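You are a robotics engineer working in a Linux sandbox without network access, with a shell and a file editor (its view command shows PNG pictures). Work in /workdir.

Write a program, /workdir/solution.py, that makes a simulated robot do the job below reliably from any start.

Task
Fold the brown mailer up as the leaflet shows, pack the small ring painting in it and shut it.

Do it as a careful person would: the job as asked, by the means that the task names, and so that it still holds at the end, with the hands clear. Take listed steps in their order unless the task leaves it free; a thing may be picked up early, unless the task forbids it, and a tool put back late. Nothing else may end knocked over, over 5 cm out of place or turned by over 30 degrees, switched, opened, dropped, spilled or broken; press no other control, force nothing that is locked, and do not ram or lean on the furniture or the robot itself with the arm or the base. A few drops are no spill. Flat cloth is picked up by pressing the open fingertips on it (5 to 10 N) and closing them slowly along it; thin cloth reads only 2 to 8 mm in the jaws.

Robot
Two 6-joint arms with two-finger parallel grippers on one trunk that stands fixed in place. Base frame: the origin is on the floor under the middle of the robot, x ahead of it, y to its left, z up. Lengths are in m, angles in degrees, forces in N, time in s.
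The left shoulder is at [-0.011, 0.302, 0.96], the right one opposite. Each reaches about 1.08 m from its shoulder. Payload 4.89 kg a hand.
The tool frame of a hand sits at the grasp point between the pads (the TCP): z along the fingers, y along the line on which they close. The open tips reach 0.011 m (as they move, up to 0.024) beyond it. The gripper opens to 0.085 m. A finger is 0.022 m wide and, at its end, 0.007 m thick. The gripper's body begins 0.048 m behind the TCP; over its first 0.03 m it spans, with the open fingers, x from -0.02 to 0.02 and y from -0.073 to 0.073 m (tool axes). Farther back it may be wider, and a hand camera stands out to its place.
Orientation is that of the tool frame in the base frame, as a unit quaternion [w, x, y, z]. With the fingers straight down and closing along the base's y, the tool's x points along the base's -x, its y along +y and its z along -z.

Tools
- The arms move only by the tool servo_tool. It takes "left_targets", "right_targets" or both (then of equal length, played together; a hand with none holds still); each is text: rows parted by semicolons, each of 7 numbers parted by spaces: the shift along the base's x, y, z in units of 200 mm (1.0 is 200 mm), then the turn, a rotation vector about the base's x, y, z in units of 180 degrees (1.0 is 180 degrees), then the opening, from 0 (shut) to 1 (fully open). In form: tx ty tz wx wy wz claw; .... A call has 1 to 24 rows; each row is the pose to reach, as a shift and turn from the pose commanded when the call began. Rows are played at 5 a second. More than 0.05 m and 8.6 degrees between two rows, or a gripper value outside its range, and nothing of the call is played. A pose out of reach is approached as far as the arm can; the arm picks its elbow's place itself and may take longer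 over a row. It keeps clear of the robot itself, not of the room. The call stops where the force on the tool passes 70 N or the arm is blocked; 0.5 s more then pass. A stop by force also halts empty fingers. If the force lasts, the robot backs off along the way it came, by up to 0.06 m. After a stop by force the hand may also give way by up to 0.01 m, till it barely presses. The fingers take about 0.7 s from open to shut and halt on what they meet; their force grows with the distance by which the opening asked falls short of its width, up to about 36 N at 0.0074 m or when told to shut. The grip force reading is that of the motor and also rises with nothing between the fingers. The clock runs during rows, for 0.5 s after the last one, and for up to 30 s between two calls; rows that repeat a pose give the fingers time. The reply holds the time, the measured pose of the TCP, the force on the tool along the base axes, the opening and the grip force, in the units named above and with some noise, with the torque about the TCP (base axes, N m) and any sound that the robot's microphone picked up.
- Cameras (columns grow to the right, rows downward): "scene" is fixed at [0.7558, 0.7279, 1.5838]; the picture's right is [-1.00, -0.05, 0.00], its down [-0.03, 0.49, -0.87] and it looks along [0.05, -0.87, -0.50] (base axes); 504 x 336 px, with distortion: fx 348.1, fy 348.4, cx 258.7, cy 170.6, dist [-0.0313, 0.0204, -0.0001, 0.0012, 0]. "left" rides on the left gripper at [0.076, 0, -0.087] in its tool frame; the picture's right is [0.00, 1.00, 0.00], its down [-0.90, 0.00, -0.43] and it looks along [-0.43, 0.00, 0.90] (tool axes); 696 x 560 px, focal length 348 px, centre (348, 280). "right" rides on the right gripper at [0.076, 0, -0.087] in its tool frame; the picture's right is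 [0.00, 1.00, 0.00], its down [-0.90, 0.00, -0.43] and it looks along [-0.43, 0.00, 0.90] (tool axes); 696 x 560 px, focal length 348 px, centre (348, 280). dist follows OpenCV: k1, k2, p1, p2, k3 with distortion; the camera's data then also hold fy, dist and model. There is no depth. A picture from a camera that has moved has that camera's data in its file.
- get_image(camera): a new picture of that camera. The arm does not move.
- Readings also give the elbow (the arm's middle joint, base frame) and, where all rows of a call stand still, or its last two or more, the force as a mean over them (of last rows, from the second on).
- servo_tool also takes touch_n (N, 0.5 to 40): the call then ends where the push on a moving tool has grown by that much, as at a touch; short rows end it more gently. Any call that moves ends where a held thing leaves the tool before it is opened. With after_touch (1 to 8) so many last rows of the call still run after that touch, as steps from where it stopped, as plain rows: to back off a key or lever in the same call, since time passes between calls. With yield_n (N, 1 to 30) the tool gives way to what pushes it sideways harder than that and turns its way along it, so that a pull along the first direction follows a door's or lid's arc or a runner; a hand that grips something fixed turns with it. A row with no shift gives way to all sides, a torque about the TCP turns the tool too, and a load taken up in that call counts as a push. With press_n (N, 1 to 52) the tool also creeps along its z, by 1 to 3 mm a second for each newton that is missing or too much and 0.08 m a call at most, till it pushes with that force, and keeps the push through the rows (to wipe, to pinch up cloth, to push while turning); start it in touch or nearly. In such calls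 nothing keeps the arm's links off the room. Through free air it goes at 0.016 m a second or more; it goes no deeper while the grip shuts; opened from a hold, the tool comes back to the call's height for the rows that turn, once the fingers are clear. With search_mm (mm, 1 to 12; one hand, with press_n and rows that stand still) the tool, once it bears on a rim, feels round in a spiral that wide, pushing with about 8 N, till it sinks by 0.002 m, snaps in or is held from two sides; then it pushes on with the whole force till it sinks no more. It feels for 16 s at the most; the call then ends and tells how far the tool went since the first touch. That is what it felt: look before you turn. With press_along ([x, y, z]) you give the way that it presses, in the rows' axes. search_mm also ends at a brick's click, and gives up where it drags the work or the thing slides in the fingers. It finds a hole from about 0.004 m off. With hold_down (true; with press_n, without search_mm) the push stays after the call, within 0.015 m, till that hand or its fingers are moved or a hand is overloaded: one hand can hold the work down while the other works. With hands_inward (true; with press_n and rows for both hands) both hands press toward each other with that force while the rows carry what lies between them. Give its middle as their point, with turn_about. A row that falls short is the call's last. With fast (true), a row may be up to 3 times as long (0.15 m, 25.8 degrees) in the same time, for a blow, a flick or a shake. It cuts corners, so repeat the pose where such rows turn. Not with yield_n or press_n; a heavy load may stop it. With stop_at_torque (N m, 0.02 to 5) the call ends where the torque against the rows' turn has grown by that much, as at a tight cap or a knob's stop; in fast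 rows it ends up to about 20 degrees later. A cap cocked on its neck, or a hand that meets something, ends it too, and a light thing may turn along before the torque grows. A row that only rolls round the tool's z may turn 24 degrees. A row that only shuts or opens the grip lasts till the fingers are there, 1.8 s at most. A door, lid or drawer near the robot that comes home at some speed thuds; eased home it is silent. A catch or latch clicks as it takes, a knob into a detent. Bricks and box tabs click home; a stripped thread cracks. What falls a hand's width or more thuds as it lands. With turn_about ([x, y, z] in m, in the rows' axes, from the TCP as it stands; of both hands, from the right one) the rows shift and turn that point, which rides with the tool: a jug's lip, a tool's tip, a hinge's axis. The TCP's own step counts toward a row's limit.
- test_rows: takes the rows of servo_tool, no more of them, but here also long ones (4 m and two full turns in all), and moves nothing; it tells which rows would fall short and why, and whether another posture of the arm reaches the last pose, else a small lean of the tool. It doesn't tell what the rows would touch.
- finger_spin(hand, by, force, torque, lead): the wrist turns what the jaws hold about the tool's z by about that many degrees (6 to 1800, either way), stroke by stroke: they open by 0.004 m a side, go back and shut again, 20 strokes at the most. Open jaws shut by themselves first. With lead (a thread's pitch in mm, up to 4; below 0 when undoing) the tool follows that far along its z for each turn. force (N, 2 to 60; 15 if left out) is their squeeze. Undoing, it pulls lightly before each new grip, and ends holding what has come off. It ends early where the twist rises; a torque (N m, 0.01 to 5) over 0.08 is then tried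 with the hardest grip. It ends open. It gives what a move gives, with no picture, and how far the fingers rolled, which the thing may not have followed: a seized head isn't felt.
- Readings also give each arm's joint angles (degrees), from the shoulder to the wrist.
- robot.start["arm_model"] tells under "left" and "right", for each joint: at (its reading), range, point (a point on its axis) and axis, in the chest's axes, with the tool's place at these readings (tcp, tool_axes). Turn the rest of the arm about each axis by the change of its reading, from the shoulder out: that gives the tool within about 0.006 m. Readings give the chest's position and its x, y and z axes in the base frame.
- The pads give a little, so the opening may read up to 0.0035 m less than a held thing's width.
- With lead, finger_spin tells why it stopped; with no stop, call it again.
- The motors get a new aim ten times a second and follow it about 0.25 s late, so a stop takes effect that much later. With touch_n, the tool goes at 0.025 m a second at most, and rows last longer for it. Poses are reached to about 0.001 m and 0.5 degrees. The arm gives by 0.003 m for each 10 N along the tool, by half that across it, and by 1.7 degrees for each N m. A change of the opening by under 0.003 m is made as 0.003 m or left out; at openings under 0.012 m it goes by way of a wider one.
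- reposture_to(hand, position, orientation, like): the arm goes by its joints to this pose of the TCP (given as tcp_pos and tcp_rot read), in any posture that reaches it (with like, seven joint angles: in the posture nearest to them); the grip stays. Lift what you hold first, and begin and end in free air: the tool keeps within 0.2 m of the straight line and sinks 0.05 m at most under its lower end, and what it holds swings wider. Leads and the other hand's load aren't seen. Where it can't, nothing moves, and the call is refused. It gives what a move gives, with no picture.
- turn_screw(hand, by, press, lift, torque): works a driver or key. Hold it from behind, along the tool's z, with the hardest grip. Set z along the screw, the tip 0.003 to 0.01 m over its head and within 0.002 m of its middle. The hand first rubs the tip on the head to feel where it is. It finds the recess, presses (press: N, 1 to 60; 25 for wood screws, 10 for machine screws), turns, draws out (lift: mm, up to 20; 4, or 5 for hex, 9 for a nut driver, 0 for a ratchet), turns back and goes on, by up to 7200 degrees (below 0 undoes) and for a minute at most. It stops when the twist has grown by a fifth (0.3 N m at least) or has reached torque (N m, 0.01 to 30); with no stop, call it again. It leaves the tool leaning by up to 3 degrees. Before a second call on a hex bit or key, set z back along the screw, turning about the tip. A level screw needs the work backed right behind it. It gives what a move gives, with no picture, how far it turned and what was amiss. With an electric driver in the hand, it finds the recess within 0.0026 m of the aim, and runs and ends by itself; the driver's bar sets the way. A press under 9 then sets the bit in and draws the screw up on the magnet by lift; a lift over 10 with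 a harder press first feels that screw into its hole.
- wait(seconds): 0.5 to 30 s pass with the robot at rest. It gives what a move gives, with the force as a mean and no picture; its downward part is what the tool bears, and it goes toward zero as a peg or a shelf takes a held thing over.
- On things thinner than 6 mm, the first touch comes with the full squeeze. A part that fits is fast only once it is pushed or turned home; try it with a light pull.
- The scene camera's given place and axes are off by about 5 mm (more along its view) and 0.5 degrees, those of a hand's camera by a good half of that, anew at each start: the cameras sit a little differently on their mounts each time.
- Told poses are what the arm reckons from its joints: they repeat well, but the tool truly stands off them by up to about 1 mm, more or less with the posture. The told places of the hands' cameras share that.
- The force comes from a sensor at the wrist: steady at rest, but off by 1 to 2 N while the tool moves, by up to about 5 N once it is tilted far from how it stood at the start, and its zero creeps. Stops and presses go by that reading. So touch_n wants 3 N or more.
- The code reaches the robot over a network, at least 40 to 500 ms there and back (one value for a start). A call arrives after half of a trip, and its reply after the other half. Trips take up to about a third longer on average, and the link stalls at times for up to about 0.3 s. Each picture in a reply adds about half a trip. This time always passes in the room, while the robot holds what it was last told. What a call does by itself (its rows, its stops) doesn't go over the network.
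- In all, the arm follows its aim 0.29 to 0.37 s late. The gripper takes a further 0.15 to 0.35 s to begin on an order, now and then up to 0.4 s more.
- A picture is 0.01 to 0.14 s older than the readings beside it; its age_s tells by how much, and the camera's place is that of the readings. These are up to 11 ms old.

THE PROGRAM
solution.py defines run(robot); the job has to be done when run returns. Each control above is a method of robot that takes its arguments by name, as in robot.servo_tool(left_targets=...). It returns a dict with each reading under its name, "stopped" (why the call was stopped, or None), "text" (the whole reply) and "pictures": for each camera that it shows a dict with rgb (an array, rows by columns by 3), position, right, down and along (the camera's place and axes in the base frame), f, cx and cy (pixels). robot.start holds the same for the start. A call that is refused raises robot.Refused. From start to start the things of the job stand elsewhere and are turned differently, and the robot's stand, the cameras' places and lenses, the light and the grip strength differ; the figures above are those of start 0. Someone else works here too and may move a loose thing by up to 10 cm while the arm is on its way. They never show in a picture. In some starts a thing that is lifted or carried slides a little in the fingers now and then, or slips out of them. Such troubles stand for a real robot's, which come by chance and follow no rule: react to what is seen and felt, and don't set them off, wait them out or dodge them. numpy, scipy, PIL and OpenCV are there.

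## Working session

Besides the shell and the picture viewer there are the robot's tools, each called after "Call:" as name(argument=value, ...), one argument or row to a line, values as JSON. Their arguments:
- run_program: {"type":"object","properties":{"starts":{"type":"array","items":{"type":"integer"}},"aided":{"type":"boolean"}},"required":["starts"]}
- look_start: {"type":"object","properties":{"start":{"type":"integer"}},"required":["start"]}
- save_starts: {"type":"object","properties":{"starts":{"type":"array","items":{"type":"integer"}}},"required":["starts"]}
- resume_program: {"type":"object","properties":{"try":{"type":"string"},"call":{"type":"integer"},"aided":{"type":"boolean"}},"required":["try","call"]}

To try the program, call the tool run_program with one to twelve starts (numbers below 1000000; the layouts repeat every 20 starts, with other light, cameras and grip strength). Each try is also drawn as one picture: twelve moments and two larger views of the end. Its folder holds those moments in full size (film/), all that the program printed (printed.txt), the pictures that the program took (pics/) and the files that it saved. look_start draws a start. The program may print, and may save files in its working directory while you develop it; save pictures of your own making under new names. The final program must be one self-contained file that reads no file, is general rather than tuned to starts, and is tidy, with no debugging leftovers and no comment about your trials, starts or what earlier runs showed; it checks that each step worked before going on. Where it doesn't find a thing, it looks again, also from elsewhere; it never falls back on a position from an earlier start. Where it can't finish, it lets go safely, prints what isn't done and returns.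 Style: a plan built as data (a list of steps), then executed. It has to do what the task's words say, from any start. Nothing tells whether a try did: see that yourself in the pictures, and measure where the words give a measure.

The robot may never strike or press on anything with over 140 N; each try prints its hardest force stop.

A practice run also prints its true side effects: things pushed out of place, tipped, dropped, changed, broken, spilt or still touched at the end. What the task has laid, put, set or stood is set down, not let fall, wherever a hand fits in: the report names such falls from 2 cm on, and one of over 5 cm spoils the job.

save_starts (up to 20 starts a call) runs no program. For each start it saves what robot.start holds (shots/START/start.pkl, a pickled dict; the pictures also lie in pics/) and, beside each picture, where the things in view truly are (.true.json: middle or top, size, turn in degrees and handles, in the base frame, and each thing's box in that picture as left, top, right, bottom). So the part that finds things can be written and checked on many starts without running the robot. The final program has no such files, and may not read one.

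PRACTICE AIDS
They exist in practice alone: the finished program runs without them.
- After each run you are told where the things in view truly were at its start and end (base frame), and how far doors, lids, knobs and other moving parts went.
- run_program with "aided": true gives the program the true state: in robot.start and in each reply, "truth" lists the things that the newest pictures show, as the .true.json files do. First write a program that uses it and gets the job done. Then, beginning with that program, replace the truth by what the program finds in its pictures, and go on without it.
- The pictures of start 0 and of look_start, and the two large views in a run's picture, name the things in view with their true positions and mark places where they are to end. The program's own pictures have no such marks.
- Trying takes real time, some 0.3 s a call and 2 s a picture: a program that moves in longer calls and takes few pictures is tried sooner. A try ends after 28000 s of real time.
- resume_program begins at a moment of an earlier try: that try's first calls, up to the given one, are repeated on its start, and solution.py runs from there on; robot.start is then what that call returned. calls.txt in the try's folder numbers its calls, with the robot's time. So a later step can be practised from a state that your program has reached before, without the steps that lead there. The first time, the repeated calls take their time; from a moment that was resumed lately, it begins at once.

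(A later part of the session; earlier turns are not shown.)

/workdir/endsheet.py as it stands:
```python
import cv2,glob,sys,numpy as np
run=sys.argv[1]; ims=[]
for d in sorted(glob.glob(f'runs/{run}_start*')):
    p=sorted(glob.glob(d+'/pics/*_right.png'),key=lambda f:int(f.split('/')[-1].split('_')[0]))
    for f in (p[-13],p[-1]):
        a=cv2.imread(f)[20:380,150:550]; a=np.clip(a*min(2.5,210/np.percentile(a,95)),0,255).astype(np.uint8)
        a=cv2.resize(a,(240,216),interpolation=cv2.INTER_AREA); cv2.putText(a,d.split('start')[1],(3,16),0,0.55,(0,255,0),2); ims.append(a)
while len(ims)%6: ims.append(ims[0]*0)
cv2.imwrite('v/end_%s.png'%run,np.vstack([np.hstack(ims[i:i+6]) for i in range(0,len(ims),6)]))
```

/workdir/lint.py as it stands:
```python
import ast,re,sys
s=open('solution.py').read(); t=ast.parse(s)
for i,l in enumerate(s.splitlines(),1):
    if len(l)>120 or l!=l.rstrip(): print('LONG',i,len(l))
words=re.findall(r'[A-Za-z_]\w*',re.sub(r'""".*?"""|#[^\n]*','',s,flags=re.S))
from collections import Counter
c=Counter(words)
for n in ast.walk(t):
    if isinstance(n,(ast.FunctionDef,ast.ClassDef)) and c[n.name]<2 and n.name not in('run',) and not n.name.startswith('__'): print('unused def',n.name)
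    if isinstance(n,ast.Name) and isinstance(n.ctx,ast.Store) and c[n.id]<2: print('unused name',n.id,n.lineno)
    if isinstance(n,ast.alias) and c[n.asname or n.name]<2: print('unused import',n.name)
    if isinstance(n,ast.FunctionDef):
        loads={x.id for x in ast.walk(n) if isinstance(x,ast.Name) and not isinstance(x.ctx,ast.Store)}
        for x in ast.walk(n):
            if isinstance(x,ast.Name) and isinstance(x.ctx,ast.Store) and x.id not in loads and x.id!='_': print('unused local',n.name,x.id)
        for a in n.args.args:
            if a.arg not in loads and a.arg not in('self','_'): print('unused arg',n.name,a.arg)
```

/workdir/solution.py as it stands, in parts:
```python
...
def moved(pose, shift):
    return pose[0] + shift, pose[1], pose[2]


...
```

```bash
cd /workdir && python3 endsheet.py 154 && cat src/[1-9]*.py | cmp - solution.py && cmp solution.py runs/154_start918/solution.py && cmp solution.py runs/153_start814/solution.py && echo same; python3 lint.py; grep -n "open(\|pickle\|truth\|imwrite\|DEV" solution.py; sed -n 1,25p solution.py; wc -l solution.py
python3 - <<'EOF'
import cv2,glob,numpy as np
rows=[]
for d in ('153_start903','153_start914','154_start915','153_start814'):
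    p=sorted(glob.glob(f'runs/{d}/pics/*_right.png')); ims=[]
    for f in p[13:21]:
        a=cv2.imread(f); a=np.clip(a*min(2.5,210/np.percentile(a,95)),0,255).astype(np.uint8); a=cv2.resize(a,(232,187),interpolation=cv2.INTER_AREA)
        cv2.putText(a,d[-3:]+' '+f[-13:-10],(3,16),0,0.55,(0,255,0),2); ims.append(a)
    rows.append(np.hstack(ims))
cv2.imwrite('v/moved.png',np.vstack(rows))
EOF
```

```text
same
"""Fold a mailer from its flat blank, pack a small painting in it and shut it.

PLAN, at the end of the file, lists the steps; `run` does them in turn, checks each one and tries it again if need be.
The right hand's camera finds the mailer, the painting and the counter's edge by fitting their outlines. The mailer
is slid to the counter's edge, so that a finger fits under the card, and is turned there between the steps.

Places in the base frame are in m, lengths on and about the things in mm, and angles in degrees.
"""

import copy
import itertools
import re
from collections import namedtuple

import cv2
import numpy as np
from scipy import ndimage
from scipy.spatial import distance
from scipy.spatial.transform import Rotation

# ---------------------------------------------------------------- geometry

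UP = np.array([0.0, 0.0, 1.0])
MM = 0.001

2075 solution.py
```

View /workdir/v/end_154.png

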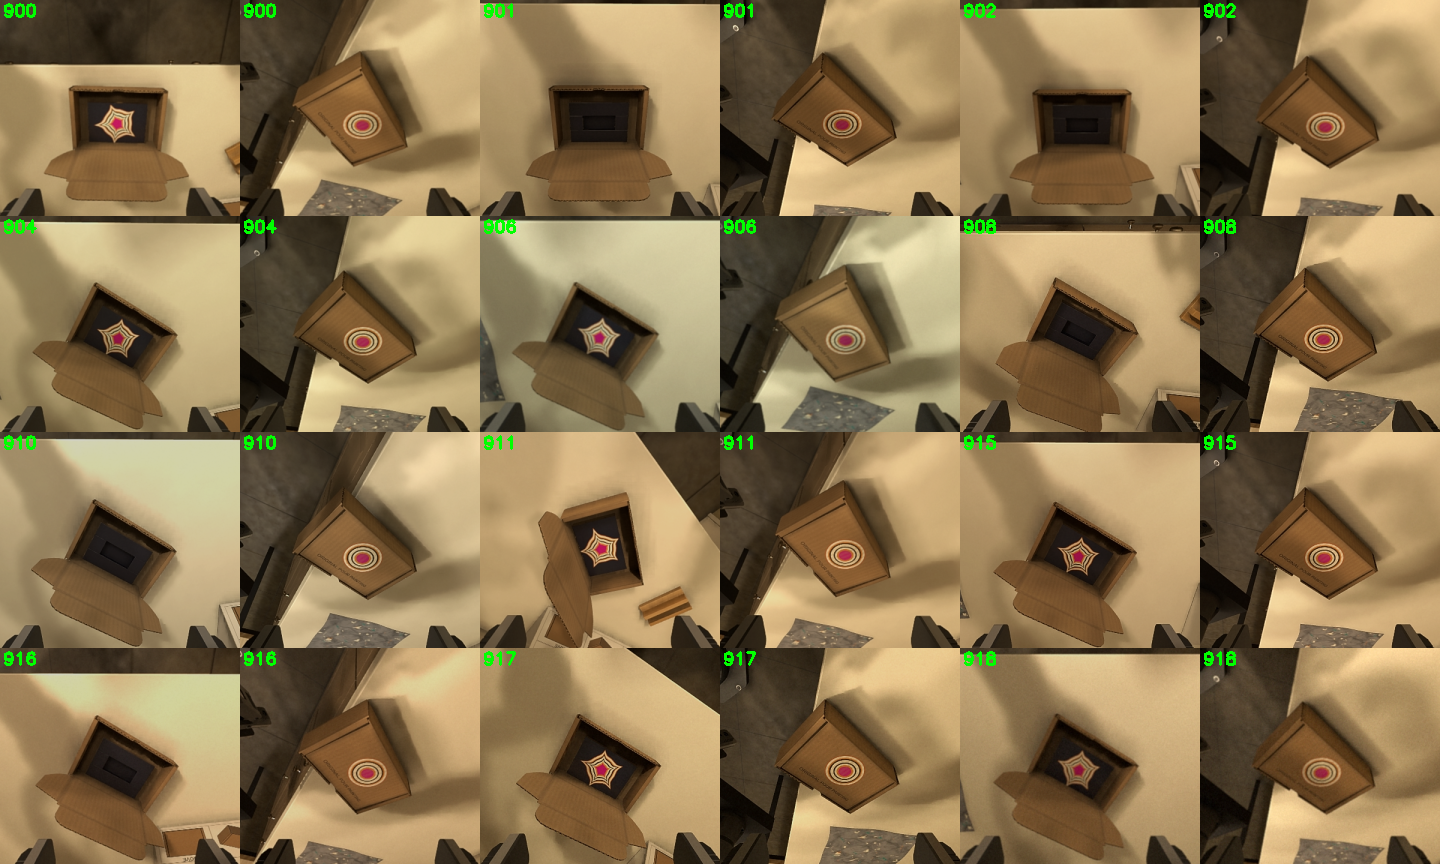

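View /workdir/v/moved.png

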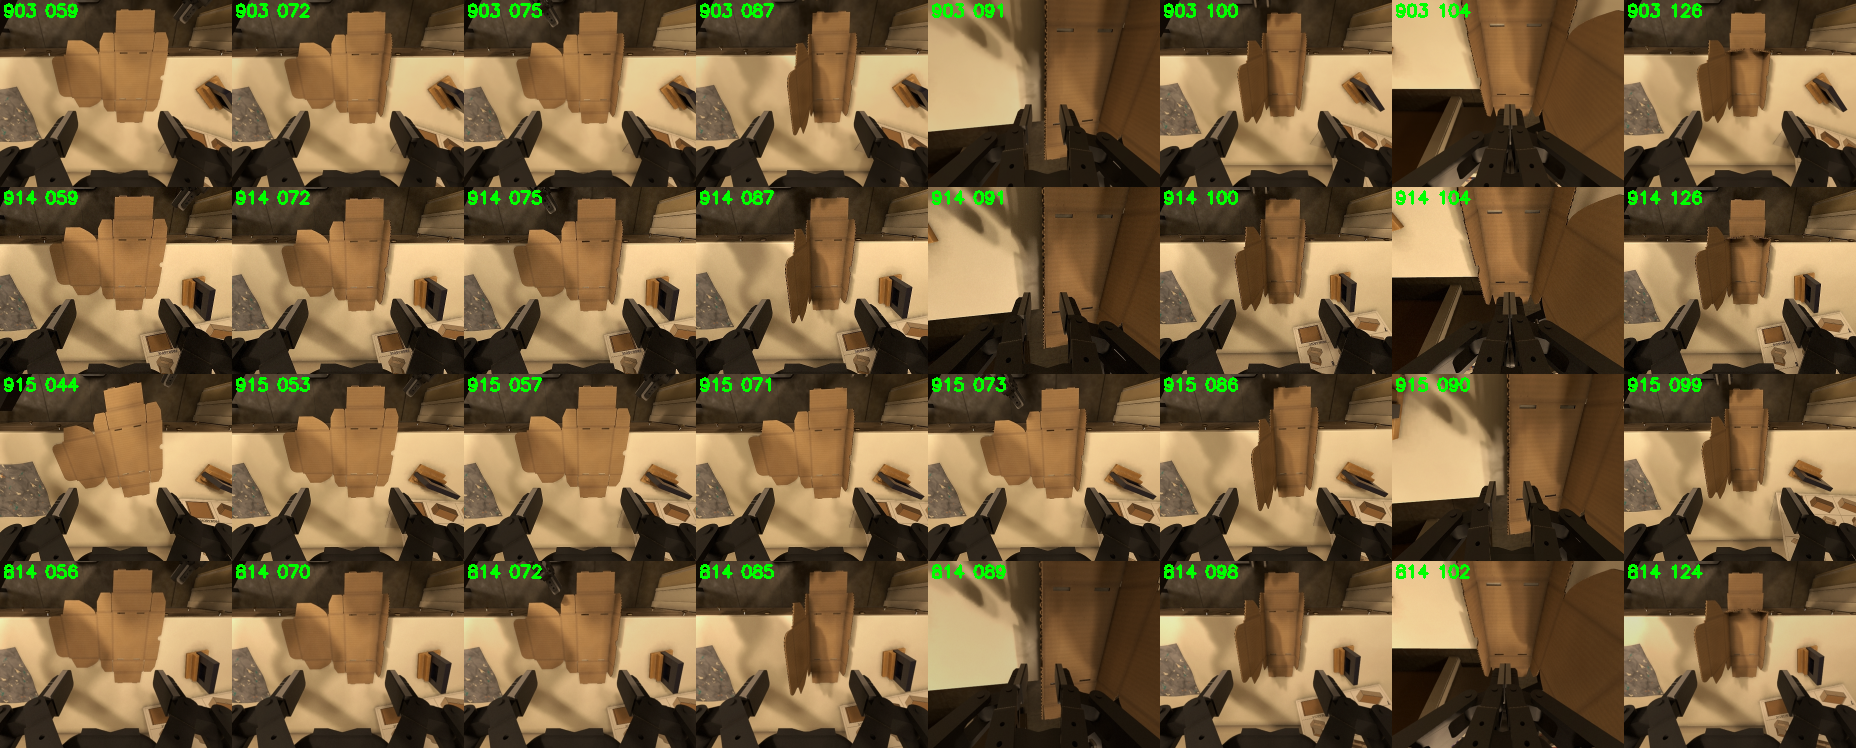

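```bash
cd /workdir && python3 - <<'EOF'
import cv2,glob,numpy as np
rows=[]
for d,o in (('153_start903',20),('153_start914',20),('154_start915',22),('153_start814',20)):
    p=sorted(glob.glob(f'runs/{d}/pics/*_right.png')); ims=[]
    for f in p[o:o+7]:
        a=cv2.imread(f); a=np.clip(a*min(2.5,210/np.percentile(a,95)),0,255).astype(np.uint8); a=cv2.resize(a,(261,210),interpolation=cv2.INTER_AREA)
        cv2.putText(a,d[-3:]+' '+f[-13:-10],(3,16),0,0.55,(0,255,0),2); ims.append(a)
    rows.append(np.hstack(ims))
cv2.imwrite('v/moved2.png',np.vstack(rows))
EOF
```

```text
(no output)
```

View /workdir/v/moved2.png

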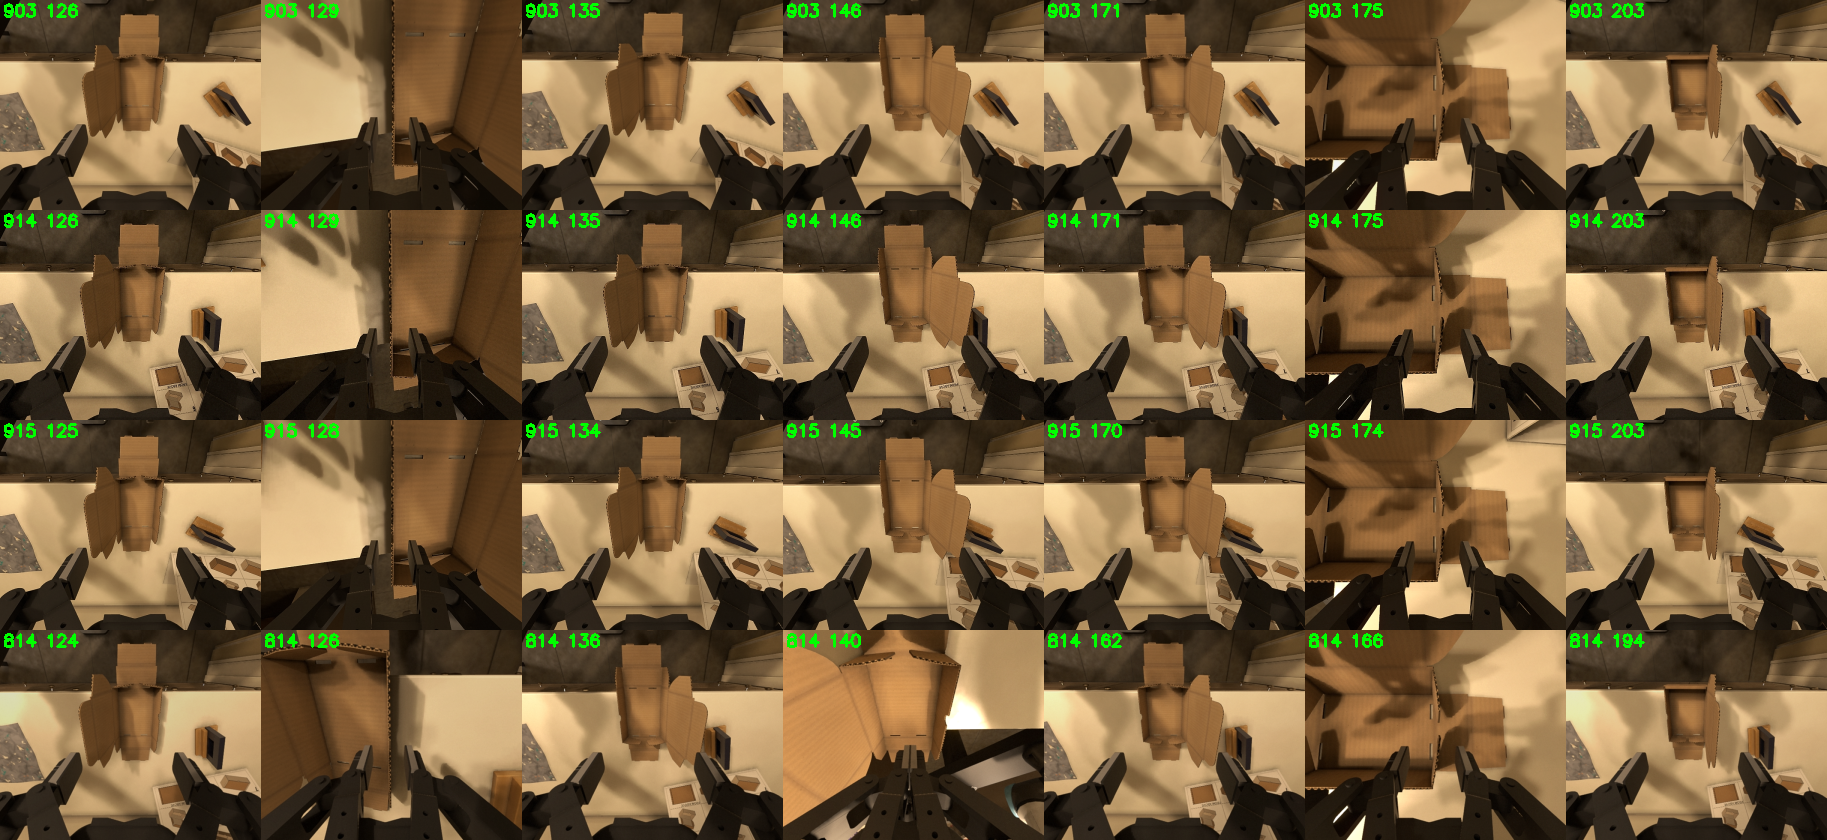

